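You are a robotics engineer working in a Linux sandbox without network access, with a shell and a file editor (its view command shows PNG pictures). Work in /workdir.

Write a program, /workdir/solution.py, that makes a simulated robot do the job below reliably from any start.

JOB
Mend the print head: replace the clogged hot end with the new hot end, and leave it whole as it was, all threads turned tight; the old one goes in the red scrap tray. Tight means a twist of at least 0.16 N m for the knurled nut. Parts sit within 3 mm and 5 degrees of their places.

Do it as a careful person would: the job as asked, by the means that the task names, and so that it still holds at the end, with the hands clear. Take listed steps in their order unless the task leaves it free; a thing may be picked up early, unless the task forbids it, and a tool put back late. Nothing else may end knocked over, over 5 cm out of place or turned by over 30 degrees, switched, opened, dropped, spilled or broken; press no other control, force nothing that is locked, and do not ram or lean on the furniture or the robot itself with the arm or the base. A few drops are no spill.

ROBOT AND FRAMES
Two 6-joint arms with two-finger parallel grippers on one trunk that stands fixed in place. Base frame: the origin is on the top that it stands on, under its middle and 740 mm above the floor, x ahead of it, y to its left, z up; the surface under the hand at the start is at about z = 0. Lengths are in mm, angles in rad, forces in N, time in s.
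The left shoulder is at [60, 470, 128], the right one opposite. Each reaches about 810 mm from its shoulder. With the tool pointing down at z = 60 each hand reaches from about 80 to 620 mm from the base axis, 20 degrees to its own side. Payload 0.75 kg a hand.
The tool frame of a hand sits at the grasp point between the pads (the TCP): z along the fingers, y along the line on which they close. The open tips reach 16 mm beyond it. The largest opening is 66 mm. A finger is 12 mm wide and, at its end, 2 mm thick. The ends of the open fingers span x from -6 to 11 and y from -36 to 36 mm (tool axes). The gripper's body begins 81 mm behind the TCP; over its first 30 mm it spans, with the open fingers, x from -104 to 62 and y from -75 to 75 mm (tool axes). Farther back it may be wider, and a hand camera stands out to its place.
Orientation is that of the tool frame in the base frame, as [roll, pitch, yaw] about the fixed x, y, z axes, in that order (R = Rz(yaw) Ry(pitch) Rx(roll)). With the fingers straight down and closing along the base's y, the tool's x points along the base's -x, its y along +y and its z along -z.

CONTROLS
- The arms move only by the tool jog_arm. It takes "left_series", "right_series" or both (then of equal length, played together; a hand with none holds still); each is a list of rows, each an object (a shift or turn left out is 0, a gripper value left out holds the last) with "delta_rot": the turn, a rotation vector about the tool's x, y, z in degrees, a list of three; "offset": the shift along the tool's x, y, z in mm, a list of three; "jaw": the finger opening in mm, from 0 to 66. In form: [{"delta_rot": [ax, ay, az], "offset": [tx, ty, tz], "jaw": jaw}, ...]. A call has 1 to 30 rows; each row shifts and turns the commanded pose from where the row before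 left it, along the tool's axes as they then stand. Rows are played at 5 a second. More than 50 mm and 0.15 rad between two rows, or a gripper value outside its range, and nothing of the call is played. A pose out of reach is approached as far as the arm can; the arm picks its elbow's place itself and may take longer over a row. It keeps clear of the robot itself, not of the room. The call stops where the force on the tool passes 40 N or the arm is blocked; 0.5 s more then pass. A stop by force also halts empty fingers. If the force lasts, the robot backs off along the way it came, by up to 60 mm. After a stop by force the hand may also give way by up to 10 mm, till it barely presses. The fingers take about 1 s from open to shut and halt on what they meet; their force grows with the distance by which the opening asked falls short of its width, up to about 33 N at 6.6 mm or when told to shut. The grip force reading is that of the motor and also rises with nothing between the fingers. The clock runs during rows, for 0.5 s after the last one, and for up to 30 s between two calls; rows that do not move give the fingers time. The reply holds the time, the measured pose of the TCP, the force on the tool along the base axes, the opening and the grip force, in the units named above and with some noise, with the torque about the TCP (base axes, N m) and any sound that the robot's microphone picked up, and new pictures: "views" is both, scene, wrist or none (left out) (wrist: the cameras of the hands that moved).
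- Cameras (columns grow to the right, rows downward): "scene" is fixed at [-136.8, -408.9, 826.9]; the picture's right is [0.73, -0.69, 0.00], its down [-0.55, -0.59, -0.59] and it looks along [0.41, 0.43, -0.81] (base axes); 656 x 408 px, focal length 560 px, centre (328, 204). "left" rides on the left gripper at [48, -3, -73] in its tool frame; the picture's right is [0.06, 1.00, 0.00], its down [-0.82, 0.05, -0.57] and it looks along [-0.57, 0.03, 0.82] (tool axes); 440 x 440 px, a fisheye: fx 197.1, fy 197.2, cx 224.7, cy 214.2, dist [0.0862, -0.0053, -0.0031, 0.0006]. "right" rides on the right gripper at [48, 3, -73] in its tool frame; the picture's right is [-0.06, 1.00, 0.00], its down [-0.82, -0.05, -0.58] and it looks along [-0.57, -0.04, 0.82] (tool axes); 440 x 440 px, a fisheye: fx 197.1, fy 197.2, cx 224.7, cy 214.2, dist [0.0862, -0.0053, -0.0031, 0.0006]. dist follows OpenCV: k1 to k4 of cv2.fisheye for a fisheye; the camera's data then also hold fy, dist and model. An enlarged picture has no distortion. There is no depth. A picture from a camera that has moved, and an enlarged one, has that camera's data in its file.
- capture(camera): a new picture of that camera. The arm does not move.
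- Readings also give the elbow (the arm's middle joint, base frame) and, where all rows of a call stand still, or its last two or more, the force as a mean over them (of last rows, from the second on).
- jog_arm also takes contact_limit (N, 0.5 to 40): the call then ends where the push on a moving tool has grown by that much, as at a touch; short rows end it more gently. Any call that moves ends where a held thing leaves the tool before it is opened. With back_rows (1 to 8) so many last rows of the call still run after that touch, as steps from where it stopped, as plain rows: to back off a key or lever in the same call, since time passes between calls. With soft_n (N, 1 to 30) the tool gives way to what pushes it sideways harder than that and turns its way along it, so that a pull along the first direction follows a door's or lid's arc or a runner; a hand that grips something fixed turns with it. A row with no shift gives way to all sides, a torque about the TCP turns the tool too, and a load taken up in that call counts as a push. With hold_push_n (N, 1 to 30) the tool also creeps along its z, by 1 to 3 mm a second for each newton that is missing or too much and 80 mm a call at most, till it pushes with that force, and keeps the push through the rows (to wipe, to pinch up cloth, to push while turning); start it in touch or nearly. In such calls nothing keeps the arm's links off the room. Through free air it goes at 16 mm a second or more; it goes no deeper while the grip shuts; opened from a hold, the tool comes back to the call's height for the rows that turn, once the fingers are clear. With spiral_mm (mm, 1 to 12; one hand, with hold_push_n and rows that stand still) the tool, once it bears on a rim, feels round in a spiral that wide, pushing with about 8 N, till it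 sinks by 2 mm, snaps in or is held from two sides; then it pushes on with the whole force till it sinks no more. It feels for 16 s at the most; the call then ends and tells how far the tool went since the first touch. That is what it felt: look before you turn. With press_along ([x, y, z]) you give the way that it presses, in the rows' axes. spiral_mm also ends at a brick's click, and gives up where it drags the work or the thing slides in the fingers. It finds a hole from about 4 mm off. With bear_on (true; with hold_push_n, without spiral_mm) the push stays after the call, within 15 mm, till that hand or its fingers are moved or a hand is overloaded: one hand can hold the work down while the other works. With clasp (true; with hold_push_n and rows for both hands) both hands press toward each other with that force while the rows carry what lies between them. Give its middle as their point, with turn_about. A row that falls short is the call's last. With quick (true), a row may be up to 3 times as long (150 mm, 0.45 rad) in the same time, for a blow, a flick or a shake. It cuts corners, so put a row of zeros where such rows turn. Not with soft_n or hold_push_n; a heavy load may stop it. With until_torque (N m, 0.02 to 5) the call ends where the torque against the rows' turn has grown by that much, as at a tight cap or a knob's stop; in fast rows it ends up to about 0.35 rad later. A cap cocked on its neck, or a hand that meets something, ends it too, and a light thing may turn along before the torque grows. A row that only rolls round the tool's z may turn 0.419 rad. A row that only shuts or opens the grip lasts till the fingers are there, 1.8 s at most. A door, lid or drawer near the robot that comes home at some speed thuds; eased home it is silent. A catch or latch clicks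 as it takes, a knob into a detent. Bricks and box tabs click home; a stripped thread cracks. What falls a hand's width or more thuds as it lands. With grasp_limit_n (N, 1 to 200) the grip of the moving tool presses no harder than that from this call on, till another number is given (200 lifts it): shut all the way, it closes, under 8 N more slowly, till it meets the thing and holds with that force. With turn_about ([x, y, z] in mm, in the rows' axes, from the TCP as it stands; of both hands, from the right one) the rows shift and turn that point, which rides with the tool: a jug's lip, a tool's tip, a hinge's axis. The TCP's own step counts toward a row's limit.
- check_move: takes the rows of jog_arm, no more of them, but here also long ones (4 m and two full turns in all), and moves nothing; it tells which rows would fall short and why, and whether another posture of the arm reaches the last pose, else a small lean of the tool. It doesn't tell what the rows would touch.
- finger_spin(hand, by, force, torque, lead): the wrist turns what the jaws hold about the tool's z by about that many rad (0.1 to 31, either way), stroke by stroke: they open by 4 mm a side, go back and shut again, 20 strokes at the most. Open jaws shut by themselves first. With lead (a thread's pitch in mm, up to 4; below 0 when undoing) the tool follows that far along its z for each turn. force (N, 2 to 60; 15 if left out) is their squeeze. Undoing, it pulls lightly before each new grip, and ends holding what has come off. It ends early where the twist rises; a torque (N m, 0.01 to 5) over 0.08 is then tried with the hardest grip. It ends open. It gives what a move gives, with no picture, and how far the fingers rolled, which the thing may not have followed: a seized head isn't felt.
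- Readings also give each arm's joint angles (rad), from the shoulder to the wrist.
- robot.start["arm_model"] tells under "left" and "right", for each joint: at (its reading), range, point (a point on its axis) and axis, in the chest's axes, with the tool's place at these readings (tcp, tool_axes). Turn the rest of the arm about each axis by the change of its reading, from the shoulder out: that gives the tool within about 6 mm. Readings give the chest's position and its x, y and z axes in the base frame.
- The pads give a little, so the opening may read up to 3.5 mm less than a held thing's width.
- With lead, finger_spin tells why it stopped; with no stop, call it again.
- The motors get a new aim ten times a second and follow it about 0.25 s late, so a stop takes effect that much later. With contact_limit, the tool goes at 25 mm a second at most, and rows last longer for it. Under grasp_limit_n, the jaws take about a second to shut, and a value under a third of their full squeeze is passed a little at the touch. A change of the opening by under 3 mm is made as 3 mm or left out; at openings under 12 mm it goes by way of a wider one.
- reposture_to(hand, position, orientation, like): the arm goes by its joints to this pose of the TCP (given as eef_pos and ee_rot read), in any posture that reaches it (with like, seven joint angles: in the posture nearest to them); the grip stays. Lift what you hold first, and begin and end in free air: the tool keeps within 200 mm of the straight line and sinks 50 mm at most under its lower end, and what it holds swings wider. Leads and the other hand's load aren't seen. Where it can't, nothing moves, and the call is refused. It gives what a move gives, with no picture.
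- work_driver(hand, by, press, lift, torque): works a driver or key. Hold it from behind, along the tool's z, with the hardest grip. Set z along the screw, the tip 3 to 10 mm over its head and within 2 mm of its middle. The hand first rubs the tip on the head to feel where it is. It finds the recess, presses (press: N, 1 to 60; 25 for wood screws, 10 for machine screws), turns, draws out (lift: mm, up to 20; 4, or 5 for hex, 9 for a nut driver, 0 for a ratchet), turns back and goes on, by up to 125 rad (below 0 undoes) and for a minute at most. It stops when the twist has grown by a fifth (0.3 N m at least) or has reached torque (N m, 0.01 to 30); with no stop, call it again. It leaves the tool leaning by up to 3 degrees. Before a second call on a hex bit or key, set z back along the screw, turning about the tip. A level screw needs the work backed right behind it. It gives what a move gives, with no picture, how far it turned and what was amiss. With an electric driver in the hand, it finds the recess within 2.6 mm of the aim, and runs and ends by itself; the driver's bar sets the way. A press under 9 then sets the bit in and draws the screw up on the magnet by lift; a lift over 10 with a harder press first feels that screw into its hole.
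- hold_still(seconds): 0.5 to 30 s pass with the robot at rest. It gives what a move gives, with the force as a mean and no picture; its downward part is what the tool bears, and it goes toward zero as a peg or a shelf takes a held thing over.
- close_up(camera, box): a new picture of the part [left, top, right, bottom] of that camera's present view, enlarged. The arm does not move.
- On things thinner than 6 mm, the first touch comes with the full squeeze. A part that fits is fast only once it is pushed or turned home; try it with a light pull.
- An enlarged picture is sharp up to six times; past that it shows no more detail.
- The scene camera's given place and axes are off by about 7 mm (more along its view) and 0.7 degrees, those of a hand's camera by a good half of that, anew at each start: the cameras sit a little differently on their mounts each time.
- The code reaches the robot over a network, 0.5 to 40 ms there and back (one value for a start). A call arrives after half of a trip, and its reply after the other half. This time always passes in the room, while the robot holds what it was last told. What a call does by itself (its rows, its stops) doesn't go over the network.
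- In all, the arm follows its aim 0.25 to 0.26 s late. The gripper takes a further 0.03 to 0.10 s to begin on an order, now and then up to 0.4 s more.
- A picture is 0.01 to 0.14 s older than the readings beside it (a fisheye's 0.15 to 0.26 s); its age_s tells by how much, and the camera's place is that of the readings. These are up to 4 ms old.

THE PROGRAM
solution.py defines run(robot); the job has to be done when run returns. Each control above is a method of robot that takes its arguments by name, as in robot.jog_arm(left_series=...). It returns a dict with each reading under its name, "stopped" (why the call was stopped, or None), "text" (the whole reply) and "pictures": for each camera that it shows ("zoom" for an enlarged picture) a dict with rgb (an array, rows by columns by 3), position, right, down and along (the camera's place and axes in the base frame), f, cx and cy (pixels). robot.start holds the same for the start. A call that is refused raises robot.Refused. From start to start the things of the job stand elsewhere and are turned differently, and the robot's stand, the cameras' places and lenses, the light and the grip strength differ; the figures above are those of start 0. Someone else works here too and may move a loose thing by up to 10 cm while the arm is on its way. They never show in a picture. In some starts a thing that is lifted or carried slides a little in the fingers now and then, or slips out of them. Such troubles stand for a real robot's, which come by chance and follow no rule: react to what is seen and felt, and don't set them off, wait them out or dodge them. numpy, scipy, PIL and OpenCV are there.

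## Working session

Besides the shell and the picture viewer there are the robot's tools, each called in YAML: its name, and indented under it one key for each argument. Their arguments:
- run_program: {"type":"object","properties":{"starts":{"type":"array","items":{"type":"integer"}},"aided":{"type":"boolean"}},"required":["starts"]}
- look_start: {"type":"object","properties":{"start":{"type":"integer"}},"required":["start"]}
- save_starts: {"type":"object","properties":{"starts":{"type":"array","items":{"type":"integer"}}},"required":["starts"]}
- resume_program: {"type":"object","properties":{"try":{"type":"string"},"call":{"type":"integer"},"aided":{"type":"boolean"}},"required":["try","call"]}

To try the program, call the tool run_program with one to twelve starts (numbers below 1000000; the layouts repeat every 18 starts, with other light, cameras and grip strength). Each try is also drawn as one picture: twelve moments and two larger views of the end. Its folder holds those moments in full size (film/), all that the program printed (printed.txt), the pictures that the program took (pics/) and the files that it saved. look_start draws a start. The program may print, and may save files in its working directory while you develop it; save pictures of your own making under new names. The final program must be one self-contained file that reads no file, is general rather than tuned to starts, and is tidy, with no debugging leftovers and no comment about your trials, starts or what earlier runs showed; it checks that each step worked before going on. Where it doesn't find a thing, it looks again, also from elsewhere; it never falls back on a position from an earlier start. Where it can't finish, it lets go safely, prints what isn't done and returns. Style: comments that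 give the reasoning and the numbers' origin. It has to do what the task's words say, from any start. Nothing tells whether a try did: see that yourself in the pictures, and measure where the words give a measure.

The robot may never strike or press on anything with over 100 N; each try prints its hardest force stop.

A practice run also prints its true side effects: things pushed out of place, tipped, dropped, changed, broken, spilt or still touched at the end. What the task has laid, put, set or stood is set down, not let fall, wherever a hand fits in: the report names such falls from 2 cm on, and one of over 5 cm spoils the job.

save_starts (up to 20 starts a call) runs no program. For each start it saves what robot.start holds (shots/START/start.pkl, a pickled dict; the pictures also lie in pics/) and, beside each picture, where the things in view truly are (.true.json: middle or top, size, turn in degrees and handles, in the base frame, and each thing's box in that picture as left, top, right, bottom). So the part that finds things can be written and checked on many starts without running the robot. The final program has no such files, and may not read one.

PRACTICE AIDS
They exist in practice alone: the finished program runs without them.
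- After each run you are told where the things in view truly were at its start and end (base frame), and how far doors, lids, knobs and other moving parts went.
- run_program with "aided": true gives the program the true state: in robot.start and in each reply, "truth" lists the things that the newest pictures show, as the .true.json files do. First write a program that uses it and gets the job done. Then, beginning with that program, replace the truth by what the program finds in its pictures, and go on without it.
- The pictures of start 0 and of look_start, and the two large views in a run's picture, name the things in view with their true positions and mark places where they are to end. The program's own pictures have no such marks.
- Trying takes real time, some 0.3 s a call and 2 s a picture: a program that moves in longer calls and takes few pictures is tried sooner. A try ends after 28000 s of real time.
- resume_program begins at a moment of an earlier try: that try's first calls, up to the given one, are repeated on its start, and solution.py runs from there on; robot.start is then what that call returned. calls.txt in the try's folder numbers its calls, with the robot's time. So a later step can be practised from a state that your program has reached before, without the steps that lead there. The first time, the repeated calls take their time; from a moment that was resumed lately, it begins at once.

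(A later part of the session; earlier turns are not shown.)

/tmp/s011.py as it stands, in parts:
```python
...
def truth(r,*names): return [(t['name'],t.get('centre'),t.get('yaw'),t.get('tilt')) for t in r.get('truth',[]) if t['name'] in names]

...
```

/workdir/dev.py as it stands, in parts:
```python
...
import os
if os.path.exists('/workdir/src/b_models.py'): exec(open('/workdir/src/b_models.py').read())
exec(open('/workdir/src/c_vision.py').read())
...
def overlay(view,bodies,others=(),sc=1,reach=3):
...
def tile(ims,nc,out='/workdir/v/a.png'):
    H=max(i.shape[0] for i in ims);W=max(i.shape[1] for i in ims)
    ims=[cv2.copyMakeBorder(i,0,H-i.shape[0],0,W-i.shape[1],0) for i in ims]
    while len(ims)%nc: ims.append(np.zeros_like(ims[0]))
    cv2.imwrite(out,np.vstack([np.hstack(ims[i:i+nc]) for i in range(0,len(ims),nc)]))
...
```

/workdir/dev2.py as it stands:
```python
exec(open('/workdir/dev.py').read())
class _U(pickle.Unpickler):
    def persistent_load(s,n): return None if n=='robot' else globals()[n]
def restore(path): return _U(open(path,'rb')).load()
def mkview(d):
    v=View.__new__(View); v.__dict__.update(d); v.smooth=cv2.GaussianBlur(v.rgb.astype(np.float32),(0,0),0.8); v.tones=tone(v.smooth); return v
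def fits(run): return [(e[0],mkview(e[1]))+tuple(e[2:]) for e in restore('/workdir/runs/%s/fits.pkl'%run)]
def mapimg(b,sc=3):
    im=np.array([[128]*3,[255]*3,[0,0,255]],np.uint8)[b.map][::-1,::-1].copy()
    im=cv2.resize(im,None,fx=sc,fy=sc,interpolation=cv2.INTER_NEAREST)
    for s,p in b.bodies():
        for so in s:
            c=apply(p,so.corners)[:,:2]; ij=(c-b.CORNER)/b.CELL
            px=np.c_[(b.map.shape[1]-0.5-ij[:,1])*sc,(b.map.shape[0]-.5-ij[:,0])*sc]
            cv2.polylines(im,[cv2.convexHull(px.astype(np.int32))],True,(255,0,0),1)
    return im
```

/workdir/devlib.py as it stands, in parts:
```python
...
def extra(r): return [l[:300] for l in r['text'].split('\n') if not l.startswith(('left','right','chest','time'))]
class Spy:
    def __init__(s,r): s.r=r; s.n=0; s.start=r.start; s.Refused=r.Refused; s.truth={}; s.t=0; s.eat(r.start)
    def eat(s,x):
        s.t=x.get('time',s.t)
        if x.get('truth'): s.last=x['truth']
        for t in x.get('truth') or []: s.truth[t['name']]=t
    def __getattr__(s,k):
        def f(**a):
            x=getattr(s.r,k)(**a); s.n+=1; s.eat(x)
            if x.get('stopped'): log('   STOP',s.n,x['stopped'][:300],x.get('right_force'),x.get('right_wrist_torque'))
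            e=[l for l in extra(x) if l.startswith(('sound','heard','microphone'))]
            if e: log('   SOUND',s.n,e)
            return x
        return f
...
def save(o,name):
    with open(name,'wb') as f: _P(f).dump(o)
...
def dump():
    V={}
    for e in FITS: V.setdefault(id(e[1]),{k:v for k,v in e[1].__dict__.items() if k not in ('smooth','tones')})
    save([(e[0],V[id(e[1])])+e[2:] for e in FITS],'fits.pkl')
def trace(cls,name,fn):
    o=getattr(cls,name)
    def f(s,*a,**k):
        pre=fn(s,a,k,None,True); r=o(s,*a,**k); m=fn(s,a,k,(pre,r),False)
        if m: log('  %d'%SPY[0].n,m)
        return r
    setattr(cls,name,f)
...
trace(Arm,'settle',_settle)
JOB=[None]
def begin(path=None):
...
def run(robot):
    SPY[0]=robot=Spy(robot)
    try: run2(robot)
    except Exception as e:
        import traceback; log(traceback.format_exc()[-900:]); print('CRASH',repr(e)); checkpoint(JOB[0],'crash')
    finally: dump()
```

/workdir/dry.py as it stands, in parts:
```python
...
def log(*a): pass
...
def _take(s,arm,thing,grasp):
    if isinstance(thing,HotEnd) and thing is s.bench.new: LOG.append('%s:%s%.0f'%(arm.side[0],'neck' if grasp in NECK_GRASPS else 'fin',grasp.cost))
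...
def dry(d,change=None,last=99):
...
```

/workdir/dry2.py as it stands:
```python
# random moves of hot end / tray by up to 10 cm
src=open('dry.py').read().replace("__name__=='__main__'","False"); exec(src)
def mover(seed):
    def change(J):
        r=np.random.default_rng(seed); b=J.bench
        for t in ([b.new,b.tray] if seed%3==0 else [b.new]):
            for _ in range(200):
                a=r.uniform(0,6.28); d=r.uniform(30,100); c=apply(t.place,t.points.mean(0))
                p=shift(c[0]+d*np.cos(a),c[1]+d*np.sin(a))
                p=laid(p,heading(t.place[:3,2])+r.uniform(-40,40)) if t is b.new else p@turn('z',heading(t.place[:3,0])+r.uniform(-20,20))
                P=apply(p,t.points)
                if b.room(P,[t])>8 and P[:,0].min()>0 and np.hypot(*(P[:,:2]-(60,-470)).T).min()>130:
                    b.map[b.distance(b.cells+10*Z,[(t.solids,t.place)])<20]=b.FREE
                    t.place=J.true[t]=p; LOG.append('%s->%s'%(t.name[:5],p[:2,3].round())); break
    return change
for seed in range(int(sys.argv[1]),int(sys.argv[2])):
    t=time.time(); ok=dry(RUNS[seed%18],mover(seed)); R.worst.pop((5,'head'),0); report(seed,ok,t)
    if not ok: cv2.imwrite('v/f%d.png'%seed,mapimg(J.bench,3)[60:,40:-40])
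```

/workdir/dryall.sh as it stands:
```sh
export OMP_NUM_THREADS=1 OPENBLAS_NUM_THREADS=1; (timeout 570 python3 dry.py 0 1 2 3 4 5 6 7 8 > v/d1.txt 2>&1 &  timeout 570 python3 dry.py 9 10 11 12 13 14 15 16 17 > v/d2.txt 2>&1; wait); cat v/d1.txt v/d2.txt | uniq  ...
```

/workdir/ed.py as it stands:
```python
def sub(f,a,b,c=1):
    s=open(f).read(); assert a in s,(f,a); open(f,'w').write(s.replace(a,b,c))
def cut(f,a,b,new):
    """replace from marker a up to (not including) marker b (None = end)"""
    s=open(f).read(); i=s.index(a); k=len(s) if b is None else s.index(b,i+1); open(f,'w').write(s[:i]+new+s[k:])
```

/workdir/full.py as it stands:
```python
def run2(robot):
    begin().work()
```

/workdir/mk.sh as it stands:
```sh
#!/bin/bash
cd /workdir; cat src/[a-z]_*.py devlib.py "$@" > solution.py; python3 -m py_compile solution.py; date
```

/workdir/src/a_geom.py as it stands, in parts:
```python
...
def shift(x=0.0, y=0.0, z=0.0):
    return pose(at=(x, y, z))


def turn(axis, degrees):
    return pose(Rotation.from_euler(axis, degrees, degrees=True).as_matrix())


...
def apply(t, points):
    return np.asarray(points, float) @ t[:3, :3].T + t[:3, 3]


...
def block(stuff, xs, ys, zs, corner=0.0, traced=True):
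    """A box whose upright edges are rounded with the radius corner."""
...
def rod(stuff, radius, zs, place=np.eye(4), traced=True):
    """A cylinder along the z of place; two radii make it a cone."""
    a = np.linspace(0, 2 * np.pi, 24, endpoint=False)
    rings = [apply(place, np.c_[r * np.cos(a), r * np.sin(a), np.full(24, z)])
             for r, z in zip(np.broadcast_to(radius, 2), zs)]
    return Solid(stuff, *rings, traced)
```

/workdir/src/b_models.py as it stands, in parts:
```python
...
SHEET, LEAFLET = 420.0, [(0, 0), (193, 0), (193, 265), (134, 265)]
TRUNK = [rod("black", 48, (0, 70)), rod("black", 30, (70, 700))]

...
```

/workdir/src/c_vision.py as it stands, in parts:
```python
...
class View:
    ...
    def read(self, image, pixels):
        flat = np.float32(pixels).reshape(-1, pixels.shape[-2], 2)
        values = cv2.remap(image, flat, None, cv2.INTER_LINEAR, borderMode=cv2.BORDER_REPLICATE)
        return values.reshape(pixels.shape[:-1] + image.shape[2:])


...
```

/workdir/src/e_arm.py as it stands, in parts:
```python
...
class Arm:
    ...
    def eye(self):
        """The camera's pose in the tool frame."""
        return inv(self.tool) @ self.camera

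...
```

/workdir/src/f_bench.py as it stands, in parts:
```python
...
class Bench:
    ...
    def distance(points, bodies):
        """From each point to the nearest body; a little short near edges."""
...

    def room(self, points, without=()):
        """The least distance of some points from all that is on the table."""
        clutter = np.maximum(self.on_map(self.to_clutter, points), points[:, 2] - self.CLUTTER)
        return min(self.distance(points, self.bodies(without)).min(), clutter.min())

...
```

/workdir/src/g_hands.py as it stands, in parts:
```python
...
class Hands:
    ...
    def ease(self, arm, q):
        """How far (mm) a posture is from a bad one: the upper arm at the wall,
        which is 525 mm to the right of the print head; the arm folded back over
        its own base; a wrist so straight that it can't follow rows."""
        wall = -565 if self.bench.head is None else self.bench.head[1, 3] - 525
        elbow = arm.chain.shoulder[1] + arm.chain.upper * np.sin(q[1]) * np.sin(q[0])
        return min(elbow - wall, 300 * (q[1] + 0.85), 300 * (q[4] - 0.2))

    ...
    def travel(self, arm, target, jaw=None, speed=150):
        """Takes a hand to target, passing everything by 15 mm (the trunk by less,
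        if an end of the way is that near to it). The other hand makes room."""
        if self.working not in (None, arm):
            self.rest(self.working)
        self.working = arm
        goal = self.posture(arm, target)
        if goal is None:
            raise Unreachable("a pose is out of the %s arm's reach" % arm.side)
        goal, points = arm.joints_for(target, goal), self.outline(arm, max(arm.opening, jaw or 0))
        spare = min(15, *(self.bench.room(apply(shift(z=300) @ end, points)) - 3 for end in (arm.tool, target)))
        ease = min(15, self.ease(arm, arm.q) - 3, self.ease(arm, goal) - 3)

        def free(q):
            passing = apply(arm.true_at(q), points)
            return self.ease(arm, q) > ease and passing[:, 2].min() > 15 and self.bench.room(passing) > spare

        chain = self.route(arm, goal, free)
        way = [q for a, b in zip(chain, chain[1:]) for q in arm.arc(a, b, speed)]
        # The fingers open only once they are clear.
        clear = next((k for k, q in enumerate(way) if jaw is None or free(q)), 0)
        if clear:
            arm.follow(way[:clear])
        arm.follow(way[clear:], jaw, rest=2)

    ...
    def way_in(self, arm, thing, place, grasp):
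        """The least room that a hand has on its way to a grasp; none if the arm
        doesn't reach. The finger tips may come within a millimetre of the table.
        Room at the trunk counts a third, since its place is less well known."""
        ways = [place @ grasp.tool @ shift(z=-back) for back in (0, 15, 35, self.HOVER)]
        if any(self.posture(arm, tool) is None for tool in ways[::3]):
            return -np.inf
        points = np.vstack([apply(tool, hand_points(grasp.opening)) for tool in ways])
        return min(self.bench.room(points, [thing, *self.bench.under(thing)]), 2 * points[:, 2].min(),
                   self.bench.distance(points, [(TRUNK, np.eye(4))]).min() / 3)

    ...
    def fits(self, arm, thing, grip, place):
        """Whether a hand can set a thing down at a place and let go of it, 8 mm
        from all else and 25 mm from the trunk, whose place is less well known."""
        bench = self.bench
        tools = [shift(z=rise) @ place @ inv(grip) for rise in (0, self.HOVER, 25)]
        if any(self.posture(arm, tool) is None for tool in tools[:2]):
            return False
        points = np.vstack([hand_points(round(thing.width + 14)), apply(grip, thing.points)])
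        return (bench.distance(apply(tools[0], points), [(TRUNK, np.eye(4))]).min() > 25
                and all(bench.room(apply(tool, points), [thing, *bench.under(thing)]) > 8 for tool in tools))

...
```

View /workdir/v/a.png

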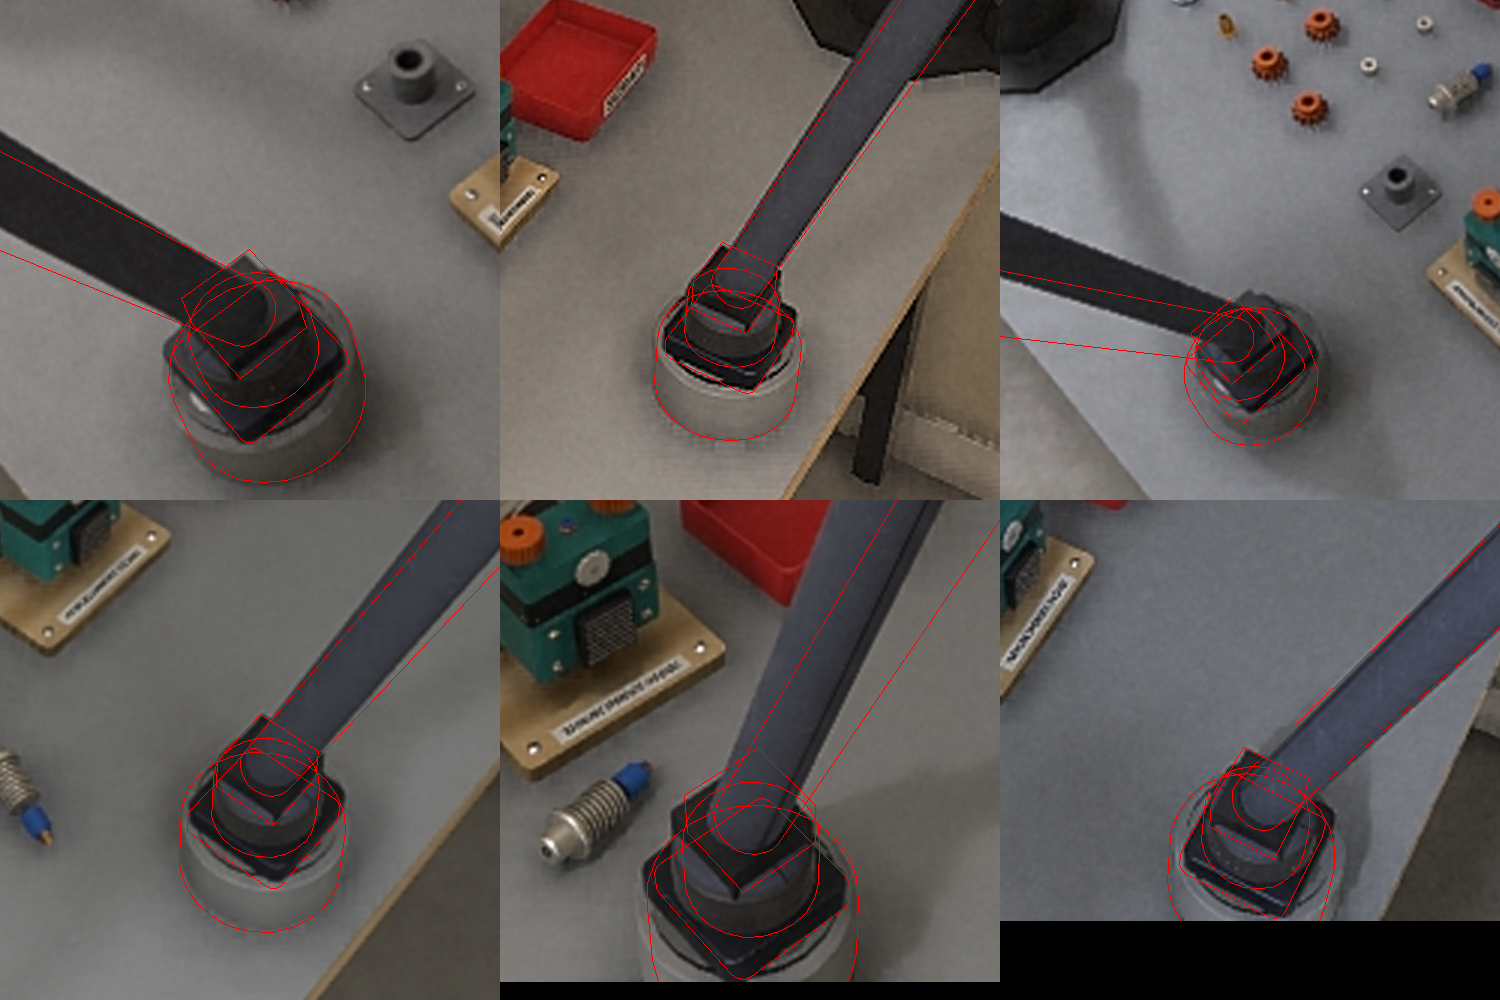

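```bash
cd /workdir && pkill -f dry2.py; cat > e1.py <<'E'
from ed import *
sub('src/b_models.py','TRUNK = [rod("black", 48, (0, 70)), rod("black", 30, (70, 700))]','''TRUNK = [rod("grey", 48, (0, 55)), rod("black", 31, (55, 84)), block("black", (-21, 21), (-21, 21), (84, 110)),
         rod("black", (17, 65), (0, 550), shift(z=95) @ turn("y", -17))]''')
sub('src/g_hands.py','''        """Takes a hand to target, passing everything by 15 mm (the trunk by less,
        if an end of the way is that near to it). The other hand makes room."""''','''        """Takes a hand to target, passing everything by 15 mm and the trunk, whose
        place is less well known, by 25. The other hand makes room."""''')
sub('src/g_hands.py','''        spare = min(15, *(self.bench.room(apply(shift(z=300) @ end, points)) - 3 for end in (arm.tool, target)))
''','')
sub('src/g_hands.py','''            return self.ease(arm, q) > ease and passing[:, 2].min() > 15 and self.bench.room(passing) > spare
''','''            return (self.ease(arm, q) > ease and passing[:, 2].min() > 15 and self.bench.room(passing) > 15
                    and self.bench.off_trunk(passing) > 25)
''')
sub('src/g_hands.py','self.bench.distance(points, [(TRUNK, np.eye(4))]).min() / 3','self.bench.off_trunk(points) / 3')
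sub('src/g_hands.py','bench.distance(apply(tools[0], points), [(TRUNK, np.eye(4))]).min() > 25','bench.off_trunk(apply(tools[0], points)) > 25')
sub('src/f_bench.py','    def room(self, points','''    def off_trunk(self, points):
        return self.distance(points, [(TRUNK, np.eye(4))]).min()

    def room(self, points''')
E
python3 e1.py; V=1 bash dryall.sh
```

```text
0 OK 17s rows 1014 ['l:neck0'] {(5, 'head'): 2.0}
1 OK 40s rows 1073 ['l:fin3', 'l:neck0'] {(5, 'head'): 2.0}
2 OK 15s rows 1024 ['l:neck2'] {(5, 'head'): 2.0}
3 OK 15s rows 980 ['l:neck0'] {(5, 'head'): 2.0}
4 OK 17s rows 1041 ['r:fin0', 'r:neck0'] {(5, 'head'): 2.0}
5 OK 17s rows 1029 ['l:neck0'] {(5, 'head'): 2.0}
6 OK 26s rows 1096 ['r:fin0', 'r:neck0'] {(5, 'head'): 2.0}
7 OK 16s rows 989 ['r:neck0'] {(5, 'head'): 2.0}
8 OK 19s rows 1126 ['l:fin1', 'l:neck0'] {(5, 'head'): 2.0}
9 OK 18s rows 1091 ['r:fin0', 'r:neck0'] {(5, 'head'): 2.0}
10 OK 41s rows 1138 ['r:fin2', 'l:neck0'] {(5, 'head'): 2.0}
11 OK 17s rows 1111 ['r:fin0', 'r:neck0'] {(5, 'head'): 2.0}
12 OK 17s rows 1025 ['l:neck2'] {(5, 'head'): 2.0}
13 OK 20s rows 1124 ['l:fin2', 'l:neck0'] {(5, 'head'): 2.0}
14 OK 17s rows 1039 ['l:neck0'] {(5, 'head'): 2.0}
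15 OK 20s rows 1106 ['r:fin2', 'r:neck0'] {(5, 'head'): 2.0}
16 OK 19s rows 1078 ['r:fin2', 'r:neck0'] {(5, 'head'): 2.0}
17 OK 15s rows 1045 ['r:neck2'] {(5, 'head'): 2.0}
```

```bash
cd /workdir
cat > e1.py <<'E'
from ed import *
sub('devlib.py','''        for t in x.get('truth') or []: s.truth[t['name']]=t
''','''        for t in x.get('truth') or []:
            o=s.truth.get(t['name']); s.truth[t['name']]=t
            if o and t['name'] in ('new hot end','red scrap tray','print head leaflet') and o['centre'][2]<20+200*('leaf' in t['name']) and t['centre'][2]<20+200*('leaf' in t['name']) and np.abs(np.subtract(o['centre'],t['centre'])).max()>3: log('   MOVED',s.n,t['name'],o['centre'],o['yaw'],t['centre'],t['yaw'])
        if x.get('truth'): TRUTHS.append((s.n,x['truth']))
''')
sub('devlib.py','class Spy:','TRUTHS=[]\nclass Spy:')
sub('devlib.py',"    save([(e[0],V","    save(TRUTHS,'truths.pkl'); save([(e[0],V")
sub('devlib.py','JOB=[None]','''def _take(s,a,k,x,pre):
    if not pre: return 'take %s %s w%.1f cost %.1f at %s'%(a[0].side,a[1].name,a[0].opening,a[2].cost,a[1].last_place[:3,3].round())
trace(Hands,'take',_take)
def _rel(s,a,k,x,pre):
    if pre: return a[0].held
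    return 'release %s at %s'%(x[0].name,x[0].place[:3,3].round(1))
trace(Hands,'release',_rel)
JOB=[None]''')
E
python3 e1.py; ./mk.sh full.py; export OMP_NUM_THREADS=1 OPENBLAS_NUM_THREADS=1; nohup python3 dry2.py 0 54 > v/r1.txt 2>&1 &
```

```text
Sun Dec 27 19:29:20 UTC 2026
```

run_program:
  starts: [0,1,8,10,12,16]
  aided: true

```text
start 0: the program ran to its end; ended at 480 s after 282 calls; force stops 0; side effects: none; picture: runs/031_start0/film.png
truly, at the start (base frame, mm): new hot end middle [278.0, 55.0, 12.0], turned 71.0 degrees; extruder middle [198.0, -40.0, 94.0], turned -90.0 degrees; knurled nut middle [191.0, -12.0, 116.0], turned -90.0 degrees; knurled nut middle [191.0, -68.0, 116.0], turned -90.0 degrees; scrap top [206.0, -215.0, 4.0], turned -87.0 degrees; print head leaflet middle [499.0, -132.0, 133.0], turned -99.0 degrees; red scrap tray middle [206.0, -215.0, 16.0], turned -87.0 degrees; spacer middle [322.0, 217.0, 6.0], turned -101.0 degrees; spacer middle [253.0, 218.0, 6.0], turned -99.0 degrees; crank middle [388.0, 209.0, 16.0], turned -82.0 degrees; planet gear middle [184.0, 221.0, 11.0], turned -72.0 degrees; planet gear middle [252.0, 286.0, 11.0], turned -77.0 degrees; spacer middle [321.0, 284.0, 6.0], turned -92.0 degrees; thumb nut middle [387.0, 280.0, 8.0], turned -90.0 degrees; planet gear middle [189.0, 287.0, 11.0], turned -115.0 degrees; brass bush middle [253.0, 350.0, 11.0], turned -109.0 degrees
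truly, at the end (base frame, mm): new hot end middle [191.0, -39.0, 55.0], turned 1.0 degrees; extruder middle [266.0, -365.0, 18.0], turned -91.0 degrees; knurled nut middle [99.0, -181.0, 8.0], turned 134.0 degrees; knurled nut middle [102.0, -118.0, 8.0], turned 134.0 degrees; clogged hot end middle [207.0, -215.0, 16.0], turned 64.0 degrees; scrap top [206.0, -215.0, 4.0], turned -87.0 degrees; thumb nut middle [380.0, 412.0, 8.0], turned -90.0 degrees; gearbox leaflet middle [574.0, 540.0, 133.0], turned -90.0 degrees; sun gear middle [315.0, 415.0, 24.0], turned -72.0 degrees; large bearing middle [388.0, 350.0, 4.0], turned -83.0 degrees; thumb nut middle [316.0, 350.0, 8.0], turned -90.0 degrees; thumb nut middle [387.0, 280.0, 8.0], turned -90.0 degrees; brass bush middle [254.0, 411.0, 11.0], turned -76.0 degrees; spacer middle [321.0, 284.0, 6.0], turned -92.0 degrees; brass bush middle [253.0, 350.0, 11.0], turned -109.0 degrees; planet gear middle [252.0, 286.0, 11.0], turned -77.0 degrees
trying again: the new hot end doesn't sit in its place
trying again: there is no room to grip the new hot end
trying again: there is no room to grip the new hot end
trying again: there is no room to grip the new hot end
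not done: fit the new hot end; put the extruder back; screw on the first nut; screw on the second nut; check the print head

start 1: the program ran to its end; ended at 516 s after 292 calls; force stops 1, the hardest at 40 N; side effects: none; picture: runs/031_start1/film.png
truly, at the start (base frame, mm): new hot end middle [260.0, 49.0, 12.0], turned 128.0 degrees; extruder middle [248.0, -40.0, 94.0], turned -90.0 degrees; knurled nut middle [241.0, -12.0, 116.0], turned -90.0 degrees; knurled nut middle [241.0, -68.0, 116.0], turned -90.0 degrees; scrap top [256.0, -215.0, 4.0], turned -87.0 degrees; red scrap tray middle [256.0, -215.0, 16.0], turned -87.0 degrees; spacer middle [303.0, 218.0, 6.0], turned -99.0 degrees; planet gear middle [234.0, 221.0, 11.0], turned -72.0 degrees; spacer middle [372.0, 217.0, 6.0], turned -101.0 degrees; print head leaflet middle [566.0, -91.0, 133.0], turned -103.0 degrees; crank middle [438.0, 209.0, 16.0], turned -82.0 degrees; planet gear middle [302.0, 286.0, 11.0], turned -77.0 degrees; planet gear middle [239.0, 287.0, 11.0], turned -115.0 degrees; spacer middle [371.0, 284.0, 6.0], turned -92.0 degrees; thumb nut middle [437.0, 280.0, 8.0], turned -90.0 degrees; brass bush middle [303.0, 350.0, 11.0], turned -109.0 degrees
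truly, at the end (base frame, mm): new hot end middle [129.0, 182.0, 12.0], turned -138.0 degrees; extruder middle [128.0, -122.0, 18.0], turned -150.0 degrees; knurled nut middle [106.0, 102.0, 8.0], turned -13.0 degrees; knurled nut middle [140.0, 51.0, 8.0], turned -45.0 degrees; clogged hot end middle [255.0, -213.0, 16.0], turned 151.0 degrees; scrap top [256.0, -215.0, 4.0], turned -87.0 degrees; thumb nut middle [366.0, 350.0, 8.0], turned -90.0 degrees; large bearing middle [438.0, 350.0, 4.0], turned -83.0 degrees; brass bush middle [303.0, 350.0, 11.0], turned -109.0 degrees; thumb nut middle [437.0, 280.0, 8.0], turned -90.0 degrees; spacer middle [371.0, 284.0, 6.0], turned -92.0 degrees; gearbox leaflet middle [624.0, 540.0, 133.0], turned -90.0 degrees; planet gear middle [302.0, 286.0, 11.0], turned -77.0 degrees; brass bush middle [237.0, 350.0, 11.0], turned -109.0 degrees; planet gear middle [239.0, 287.0, 11.0], turned -115.0 degrees; spacer middle [372.0, 217.0, 6.0], turned -101.0 degrees
trying again: stopped in row 5 (left hand): the force on the tool passed its limit at 40 N (the readings are from after the stop); the commanded pose is now the measured one
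trying again: there is no room to grip the new hot end
trying again: there is no room to grip the new hot end
trying again: there is no room to grip the new hot end
not done: fit the new hot end; put the extruder back; screw on the first nut; screw on the second nut; check the print head

start 8: the program ran to its end; ended at 973 s after 623 calls; force stops 1, the hardest at 40 N; side effects: none; picture: runs/031_start8/film.png
truly, at the start (base frame, mm): new hot end middle [95.0, 92.0, 12.0], turned -8.0 degrees; extruder middle [198.0, -40.0, 94.0], turned -90.0 degrees; knurled nut middle [191.0, -12.0, 116.0], turned -90.0 degrees; knurled nut middle [191.0, -68.0, 116.0], turned -90.0 degrees; scrap top [206.0, -215.0, 4.0], turned -87.0 degrees; print head leaflet middle [399.0, -151.0, 133.0], turned -89.0 degrees; gearbox leaflet middle [575.0, 540.0, 133.0], turned -90.0 degrees; thumb nut middle [381.0, 412.0, 8.0], turned -90.0 degrees; sun gear middle [315.0, 415.0, 24.0], turned -72.0 degrees; large bearing middle [388.0, 350.0, 4.0], turned -83.0 degrees; red scrap tray middle [206.0, -215.0, 16.0], turned -87.0 degrees; thumb nut middle [316.0, 350.0, 8.0], turned -90.0 degrees; brass bush middle [255.0, 411.0, 11.0], turned -76.0 degrees; gearbox base middle [249.0, 540.0, 32.0], turned -90.0 degrees; brass bush middle [253.0, 350.0, 11.0], turned -109.0 degrees; thumb nut middle [387.0, 280.0, 8.0], turned -90.0 degrees
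truly, at the end (base frame, mm): new hot end middle [191.0, -40.0, 55.0], turned -8.0 degrees; extruder middle [198.0, -40.0, 94.0], turned -90.0 degrees; knurled nut middle [267.0, 85.0, 8.0], turned 33.0 degrees; knurled nut middle [191.0, -68.0, 116.0], turned 60.0 degrees; clogged hot end middle [201.0, -213.0, 16.0], turned 169.0 degrees; scrap top [206.0, -215.0, 4.0], turned -87.0 degrees; thumb nut middle [381.0, 412.0, 8.0], turned -90.0 degrees; sun gear middle [315.0, 415.0, 24.0], turned -72.0 degrees; gearbox leaflet middle [575.0, 540.0, 133.0], turned -90.0 degrees; thumb nut middle [316.0, 350.0, 8.0], turned -90.0 degrees; brass bush middle [255.0, 411.0, 11.0], turned -76.0 degrees; thumb nut middle [387.0, 280.0, 8.0], turned -90.0 degrees; brass bush middle [253.0, 350.0, 11.0], turned -109.0 degrees; print head leaflet middle [399.0, -151.0, 133.0], turned -89.0 degrees; gearbox base middle [249.0, 540.0, 32.0], turned -90.0 degrees; planet gear middle [252.0, 286.0, 11.0], turned -77.0 degrees
trying again: stopped in row 6 (left hand): the force on the tool passed its limit at 40 N (the readings are from after the stop); the commanded pose is now the measured one
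nut tightened to 0.23 N m
trying again: a nut is not between the fingers
trying again: a nut is not between the fingers
trying again: a nut is not between the fingers
trying again: a nut is not between the fingers
not done: screw on the second nut; check the print head

start 10: the program ran to its end; ended at 445 s after 254 calls; force stops 0; side effects: none; picture: runs/031_start10/film.png
truly, at the start (base frame, mm): new hot end middle [105.0, 9.0, 12.0], turned -168.0 degrees; extruder middle [198.0, -40.0, 94.0], turned -90.0 degrees; knurled nut middle [191.0, -12.0, 116.0], turned -90.0 degrees; knurled nut middle [191.0, -68.0, 116.0], turned -90.0 degrees; scrap top [206.0, -215.0, 4.0], turned -87.0 degrees; print head leaflet middle [446.0, -131.0, 133.0], turned -71.0 degrees; red scrap tray middle [206.0, -215.0, 16.0], turned -87.0 degrees; spacer middle [322.0, 217.0, 6.0], turned -101.0 degrees; spacer middle [253.0, 217.0, 6.0], turned -99.0 degrees; crank middle [388.0, 209.0, 16.0], turned -82.0 degrees; planet gear middle [184.0, 221.0, 11.0], turned -73.0 degrees; planet gear middle [252.0, 286.0, 11.0], turned -77.0 degrees; spacer middle [321.0, 284.0, 6.0], turned -92.0 degrees; thumb nut middle [387.0, 280.0, 8.0], turned -90.0 degrees; planet gear middle [189.0, 287.0, 11.0], turned -115.0 degrees; thumb nut middle [316.0, 350.0, 8.0], turned -90.0 degrees
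truly, at the end (base frame, mm): new hot end middle [105.0, 9.0, 12.0], turned -168.0 degrees; extruder middle [45.0, -78.0, 18.0], turned -114.0 degrees; knurled nut middle [310.0, -187.0, 8.0], turned 107.0 degrees; knurled nut middle [89.0, -152.0, 8.0], turned 23.0 degrees; clogged hot end middle [191.0, -40.0, 55.0], turned -90.0 degrees; scrap top [206.0, -215.0, 4.0], turned -87.0 degrees; thumb nut middle [381.0, 412.0, 8.0], turned -90.0 degrees; gearbox leaflet middle [575.0, 540.0, 133.0], turned -90.0 degrees; sun gear middle [315.0, 415.0, 24.0], turned -72.0 degrees; large bearing middle [388.0, 350.0, 4.0], turned -83.0 degrees; thumb nut middle [316.0, 350.0, 8.0], turned -90.0 degrees; thumb nut middle [387.0, 280.0, 8.0], turned -90.0 degrees; brass bush middle [255.0, 411.0, 11.0], turned -76.0 degrees; brass bush middle [253.0, 350.0, 11.0], turned -109.0 degrees; spacer middle [321.0, 284.0, 6.0], turned -92.0 degrees; gearbox base middle [249.0, 540.0, 32.0], turned -90.0 degrees
trying again: the extruder slipped out of the fingers
trying again: the extruder is not to be seen
trying again: the extruder is not to be seen
trying again: the extruder is not to be seen
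not done: take off the extruder; put the clogged hot end in the tray; fit the new hot end; put the extruder back; screw on the first nut; screw on the second nut; check the print head

start 12: the program ran to its end; ended at 547 s after 317 calls; force stops 1, the hardest at 40 N; side effects: none; picture: runs/031_start12/film.png
truly, at the start (base frame, mm): new hot end middle [377.0, -56.0, 12.0], turned -122.0 degrees; extruder middle [248.0, -90.0, 94.0], turned -90.0 degrees; knurled nut middle [241.0, -62.0, 116.0], turned -90.0 degrees; knurled nut middle [241.0, -118.0, 116.0], turned -90.0 degrees; scrap top [256.0, -265.0, 4.0], turned -87.0 degrees; red scrap tray middle [256.0, -265.0, 16.0], turned -87.0 degrees; sun gear middle [365.0, 365.0, 24.0], turned -72.0 degrees; gearbox base middle [299.0, 490.0, 32.0], turned -90.0 degrees; thumb nut middle [431.0, 362.0, 8.0], turned -90.0 degrees; gearbox leaflet middle [625.0, 490.0, 133.0], turned -90.0 degrees; brass bush middle [305.0, 361.0, 11.0], turned -76.0 degrees; thumb nut middle [366.0, 300.0, 8.0], turned -90.0 degrees; large bearing middle [438.0, 300.0, 4.0], turned -83.0 degrees; print head leaflet middle [535.0, -129.0, 133.0], turned -92.0 degrees; brass bush middle [303.0, 300.0, 11.0], turned -109.0 degrees; large bearing middle [235.0, 365.0, 4.0], turned -97.0 degrees
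truly, at the end (base frame, mm): new hot end middle [131.0, 75.0, 12.0], turned 34.0 degrees; extruder middle [120.0, -104.0, 18.0], turned -90.0 degrees; knurled nut middle [153.0, -201.0, 8.0], turned 101.0 degrees; knurled nut middle [151.0, -8.0, 8.0], turned -176.0 degrees; clogged hot end middle [253.0, -265.0, 16.0], turned 152.0 degrees; scrap top [256.0, -265.0, 4.0], turned -87.0 degrees; sun gear middle [365.0, 365.0, 24.0], turned -72.0 degrees; thumb nut middle [431.0, 362.0, 8.0], turned -90.0 degrees; thumb nut middle [366.0, 300.0, 8.0], turned -90.0 degrees; brass bush middle [303.0, 300.0, 11.0], turned -109.0 degrees; large bearing middle [438.0, 300.0, 4.0], turned -83.0 degrees; gearbox leaflet middle [625.0, 490.0, 133.0], turned -90.0 degrees; red scrap tray middle [256.0, -265.0, 16.0], turned -87.0 degrees; planet gear middle [302.0, 236.0, 11.0], turned -77.0 degrees; spacer middle [371.0, 234.0, 6.0], turned -92.0 degrees; thumb nut middle [437.0, 230.0, 8.0], turned -90.0 degrees
trying again: stopped in row 5 (left hand): the force on the tool passed its limit at 40 N (the readings are from after the stop); the commanded pose is now the measured one
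trying again: there is no room to grip the new hot end
trying again: there is no room to grip the new hot end
trying again: there is no room to grip the new hot end
not done: fit the new hot end; put the extruder back; screw on the first nut; screw on the second nut; check the print head

start 16: the program ran to its end; ended at 401 s after 241 calls; force stops 0; side effects: none; picture: runs/031_start16/film.png
truly, at the start (base frame, mm): new hot end middle [320.0, -92.0, 17.0], turned -89.0 degrees; extruder middle [248.0, -90.0, 94.0], turned -90.0 degrees; knurled nut middle [241.0, -62.0, 116.0], turned -90.0 degrees; knurled nut middle [241.0, -118.0, 116.0], turned -90.0 degrees; scrap top [256.0, -265.0, 4.0], turned -87.0 degrees; sun gear middle [365.0, 365.0, 24.0], turned -72.0 degrees; gearbox base middle [299.0, 490.0, 32.0], turned -90.0 degrees; gearbox leaflet middle [625.0, 490.0, 133.0], turned -90.0 degrees; thumb nut middle [430.0, 362.0, 8.0], turned -90.0 degrees; red scrap tray middle [256.0, -265.0, 16.0], turned -87.0 degrees; brass bush middle [304.0, 361.0, 11.0], turned -76.0 degrees; print head leaflet middle [469.0, -189.0, 133.0], turned -93.0 degrees; thumb nut middle [366.0, 300.0, 8.0], turned -90.0 degrees; large bearing middle [438.0, 300.0, 4.0], turned -83.0 degrees; brass bush middle [303.0, 300.0, 11.0], turned -109.0 degrees; large bearing middle [235.0, 365.0, 4.0], turned -97.0 degrees
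truly, at the end (base frame, mm): new hot end middle [320.0, -92.0, 17.0], turned -89.0 degrees; extruder middle [86.0, -234.0, 18.0], turned -90.0 degrees; knurled nut middle [149.0, 7.0, 8.0], turned 8.0 degrees; knurled nut middle [151.0, -186.0, 8.0], turned 159.0 degrees; clogged hot end middle [251.0, -262.0, 16.0], turned 170.0 degrees; scrap top [256.0, -265.0, 4.0], turned -87.0 degrees; brass bush middle [304.0, 361.0, 11.0], turned -76.0 degrees; gearbox base middle [299.0, 490.0, 32.0], turned -90.0 degrees; print head leaflet middle [469.0, -189.0, 133.0], turned -93.0 degrees; brass bush middle [303.0, 300.0, 11.0], turned -109.0 degrees; large bearing middle [235.0, 365.0, 4.0], turned -97.0 degrees; large bearing middle [438.0, 300.0, 4.0], turned -83.0 degrees; gearbox leaflet middle [625.0, 490.0, 133.0], turned -90.0 degrees; red scrap tray middle [256.0, -265.0, 16.0], turned -87.0 degrees; brass bush middle [237.0, 300.0, 11.0], turned -109.0 degrees; spacer middle [371.0, 234.0, 6.0], turned -92.0 degrees
trying again: there is no room to grip the new hot end
trying again: there is no room to grip the new hot end
trying again: there is no room to grip the new hot end
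trying again: there is no room to grip the new hot end
not done: fit the new hot end; put the extruder back; screw on the first nut; screw on the second nut; check the print head
```

```bash
cd /workdir; cat > lg.sh <<'E'
#!/bin/bash
# short log: leaves out routine lines.  lg.sh 031_start0 [from-regex]
cat /workdir/runs/$1/log.txt | sed -n "/${2:-.}/,\$p" | grep -v "touch-go True\|stroke False\|sight True 0.[89]\|sight True 1\|^   pull\|rise [01]\.\|rise -0\|torque grew\|drift" | cut -c1-${3:-150}
E
for s in 0 1 12; do echo "#### $s"; ./lg.sh 031_start$s "== s5" | head -32; done; grep -h MOVED runs/031*/log.txt; grep -v "OK" v/r1.txt | cut -c1-300; wc -l v/r1.txt
```

```text
#### 0
== s5 call 238 t 373
  241 measure new hot end 0.82 n151 [-2.7 -2.7 -1.  -0.3 -0.9  0.3]
  243 measure new hot end 0.82 n169 [ 0.2 -0.7  1.  -0.1 -0.3  0. ]
  250 take left new hot end w14.3 cost 0.0 at [279.  53.  13.]
  255 grip 0.73 n134 [ 0.2  0.1 -0.4  0.   0.4 -0.2]
  258 grip 0.68 n109 [ 0.   0.1  0.1 -0.  -0.2 -0.1]
  270 release new hot end at [177.8 -37.8  76.9]
  275 measure new hot end 0.97 n109 [-0.2  0.5  0.4 -3.4  1.6  0.3]
  278 measure new hot end 0.99 n112 [ 0.2 -0.  -0.3 -0.   1.1  0. ]
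  281 measure new hot end 0.98 n109 [-0.4  0.2 -0.8 -1.1 -1.3  0.2]
PRINT 281 trying again: the new hot end doesn't sit in its place
PRINT 281 trying again: there is no room to grip the new hot end
PRINT 281 trying again: there is no room to grip the new hot end
PRINT 281 trying again: there is no room to grip the new hot end
PRINT 281 not done: fit the new hot end; put the extruder back; screw on the first nut; screw on the second nut; check the print head
#### 1
== s5 call 234 t 365
  237 measure new hot end 0.62 n119 [-1.7 -2.5 -0.1  0.2 -0.4 -0.4]
  239 measure new hot end 0.63 n124 [ 0.4  0.1  1.4 -0.3  0.5 -0.2]
  242 take left new hot end w13.5 cost 4.0 at [228.  37.  13.]
  246 grip 0.88 n143 [-0.3 -0.1 -0.7  0.1  0.5 -0. ]
  250 release new hot end at [ 99.1 190.8  13.4]
  253 measure new hot end 0.74 n143 [ 1.3  2.5 -2.7 -1.  -1.7  0.2]
  255 measure new hot end 0.70 n143 [ 0.3 -0.3  0.7  0.   0.   0.2]
  257 take left new hot end w14.5 cost 0.0 at [101. 193.  12.]
  261 grip 0.52 n91 [ 0.4  0.5  0.6 -0.3  1.1  1. ]
  264 grip 0.53 n75 [-1.2  0.1  1.5 -0.   3.8 -0.1]
  267 settle False 3 [-0.4 -0.5  4. ]
   STOP 278 stopped in row 5 (left hand): the force on the tool passed its limit at 40 N (the readings are from after the stop); the commanded pose is
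PRINT 278 trying again: stopped in row 5 (left hand): the force on the tool passed its limit at 40 N (the readings are from after the stop); the comma
  282 grip 0.77 n123 [-0.4 -0.2  3.9  0.2 -9.3 -0.8]
  291 release new hot end at [128.4 161.3   5.7]
PRINT 291 trying again: there is no room to grip the new hot end
PRINT 291 trying again: there is no room to grip the new hot end
PRINT 291 trying again: there is no room to grip the new hot end
PRINT 291 not done: fit the new hot end; put the extruder back; screw on the first nut; screw on the second nut; check the print head
#### 12
== s5 call 249 t 383
  252 measure new hot end 0.66 n121 [-0.8  0.9  0.1 -0.5 -0.8  0.3]
  254 measure new hot end 0.72 n136 [ 0.5 -0.5  0.6 -1.1 -1.4 -1.1]
  256 measure new hot end 0.70 n138 [-0.  -0.2 -0.   0.4  0.6  0.3]
  260 take right new hot end w20.5 cost 3.0 at [375. -54.  13.]
  264 grip 0.76 n112 [ 0.1 -0.1  0.9  0.  -2.   0.2]
   MOVED 267 new hot end [133.0, 73.0, 19.0] 148.0 [133.0, 74.0, 12.0] 148.0
  269 release new hot end at [165.   89.7  15.6]
  272 measure new hot end 0.77 n143 [ 1.9 -4.4 -4.6 -1.9  1.3  0.1]
  274 measure new hot end 0.73 n149 [-0.5  0.1  0.   0.2 -0.2  0.2]
  280 take left new hot end w14.0 cost 0.0 at [166.  85.  11.]
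  285 grip 0.61 n111 [ 1.8 -0.4  0.7  0.4  0.5 -1. ]
  288 grip 0.58 n90 [-1.2  0.2  1.6 -0.1  4.  -0.1]
  291 settle False 3 [-3.  -0.2  0.8]
   STOP 302 stopped in row 5 (left hand): the force on the tool passed its limit at 40 N (the readings are from after the stop); the commanded pose is
PRINT 302 trying again: stopped in row 5 (left hand): the force on the tool passed its limit at 40 N (the readings are from after the stop); the comma
  306 grip 0.71 n123 [-0.   0.5  1.4 -0.2 -4.   0.5]
  314 release new hot end at [162.6  53.    6.4]
PRINT 314 trying again: there is no room to grip the new hot end
PRINT 316 trying again: there is no room to grip the new hot end
PRINT 316 trying again: there is no room to grip the new hot end
PRINT 316 not done: fit the new hot end; put the extruder back; screw on the first nut; screw on the second nut; check the print head
   MOVED 267 new hot end [133.0, 73.0, 19.0] 148.0 [133.0, 74.0, 12.0] 148.0
   MOVED 333 new hot end [75.0, 102.0, 15.0] 141.0 [74.0, 98.0, 12.0] 143.0
   MOVED 344 new hot end [76.0, 98.0, 12.0] 144.0 [72.0, 99.0, 12.0] 141.0
19 FAIL 12s rows 843 ['new h->[296.  84.]', 'r:neck0', 'trying again: there is no room to grip the knurled nut', 'FAILED screw on the second nut'] {}
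20 FAIL 7s rows 418 ['new h->[ 98. 149.]', 'trying again: there is no room to grip the new hot end', 'FAILED fit the new hot end'] {}
27 FAIL 10s rows 524 ['new h->[339.  54.]', 'scrap->[ 228. -405.]', 'r:fin2', 'trying again: there is no free place for the new hot end', 'FAILED fit the new hot end'] {}
28 FAIL 112s rows 451 ['new h->[ 88. -30.]', 'trying again: there is no room to grip the new hot end', 'FAILED fit the new hot end'] {}
33 FAIL 7s rows 450 ['new h->[253. 132.]', 'scrap->[ 162. -216.]', 'trying again: there is no free place for the clogged hot end', 'FAILED put the clogged hot end in the tray'] {}
37 FAIL 13s rows 929 ['new h->[299.  90.]', 'l:fin0', 'l:neck0', 'trying again: there is no room to grip the knurled nut', 'FAILED screw on the second nut'] {}
54 v/r1.txt
```

```bash
cd /workdir && sed -n '/257 take/,/STOP 278/p' runs/031_start1/log.txt | cut -c1-200; sed -n '/280 take/,/STOP 302/p' runs/031_start12/log.txt | cut -c1-200; sed -n '/250 take/,/270 rel/p' runs/031_start0/log.txt | cut -c1-200; cat t14.py
```

```text
  257 take left new hot end w14.5 cost 0.0 at [101. 193.  12.]
  258 touch-go True miss [-0.5 -0.8  1.1 -0.2  0.1  0.3] F [-0.2 -0.1 -5.5]
  260 sight True 0.89 n293 [ 0.5  2.9 -2.3  0.4 -1.4  1.3]
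  261 grip 0.52 n91 [ 0.4  0.5  0.6 -0.3  1.1  1. ]
  263 sight True 0.97 n244 [ 0.5 -0.3  0.1  0.2 -0.   0. ]
  264 grip 0.53 n75 [-1.2  0.1  1.5 -0.   3.8 -0.1]
  267 settle False 3 [-0.4 -0.5  4. ]
  268 touch-go True miss [ 2.6 -0.5  3.   0.1  0.1  0.2] F [ 1.2 -1.3  4.6]
  269 sight True 0.87 n226 [ 0.2  0.  -0.3 -0.1  0.   0.1]
   STOP 278 stopped in row 5 (left hand): the force on the tool passed its limit at 40 N (the readings are from after the stop); the commanded pose is now the measured one [-1.2, 0.7, 0.6] [-0.01, 0.0
  280 take left new hot end w14.0 cost 0.0 at [166.  85.  11.]
  281 touch-go True miss [ 0.3  1.2 -0.2  0.  -0.5 -0.6] F [ 0.7  1.2 -4.9]
  284 sight True 0.89 n343 [-3.4  1.6 -1.3  0.3  1.9 -0.6]
  285 grip 0.61 n111 [ 1.8 -0.4  0.7  0.4  0.5 -1. ]
  287 sight True 0.96 n231 [-0.1 -0.4  0.9  0.1 -0.1 -0.1]
  288 grip 0.58 n90 [-1.2  0.2  1.6 -0.1  4.  -0.1]
  291 settle False 3 [-3.  -0.2  0.8]
  292 touch-go True miss [ 3.4 -0.5  0.6  0.  -0.3  0.4] F [-0.9  0.   4.4]
  293 sight True 0.84 n167 [-0.2 -0.1 -0.2 -0.1  0.1  0.1]
   STOP 302 stopped in row 5 (left hand): the force on the tool passed its limit at 40 N (the readings are from after the stop); the commanded pose is now the measured one [1.8, -0.2, 2.1] [0.0, 0.12,
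  250 take left new hot end w14.3 cost 0.0 at [279.  53.  13.]
  251 touch-go True miss [-0.2 -0.7 -1.5  0.3  0.1  0.1] F [-0.8  0.9 -4.7]
  254 sight True 0.89 n321 [ 2.4  0.1 -1.3  0.2 -1.1  0.6]
  255 grip 0.73 n134 [ 0.2  0.1 -0.4  0.   0.4 -0.2]
  257 sight True 0.99 n202 [0.2 0.3 0.2 0.2 0.  0.1]
  258 grip 0.68 n109 [ 0.   0.1  0.1 -0.  -0.2 -0.1]
  262 touch-go True miss [-0.9 -0.2 -0.9  0.4 -0.  -0. ] F [ 0.  -1.1  3.8]
  263 sight True 0.93 n162 [-0.   0.1 -0.2 -0.1 -0.   0. ]
  270 release new hot end at [177.8 -37.8  76.9]
exec(open('dev2.py').read())
F=fits(sys.argv[1]); want=[int(a) for a in sys.argv[2:]]
ims={}
for e in F:
    if e[0] in want:
        n,v,s,g,d,o,se,p,sh,c=e
        im=overlay(v,[(s,p)],o); cv2.putText(im,'%d %.2f'%(n,sh),(5,20),0,0.6,(0,255,255),2); ims[n]=im
tile(list(ims.values()),4)
```

```bash
cd /workdir && cat > t14.py <<'E'
# t14.py run:call ... -> overlays of the last fit at those calls
exec(open('dev2.py').read())
ims=[];C={}
for a in sys.argv[1:]:
    if '_' in a: run=a; F=fits(run); continue
    e=[e for e in F if e[0]==int(a)]; e=max(e,key=lambda e:e[-2])
    n,v,s,g,d,o,se,p,sh,c=e
    im=overlay(v,[(s,p)],o); k=440/max(im.shape); im=cv2.resize(im,None,fx=k,fy=k,interpolation=cv2.INTER_AREA); cv2.putText(im,'%s %d %.2f'%(run[4:],n,sh),(5,20),0,0.6,(0,255,255),2); ims.append(im)
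tile(ims,4)
E
python3 t14.py 031_start1 261 264 269 282 031_start12 285 288 293 306
```

```text
(no output)
```

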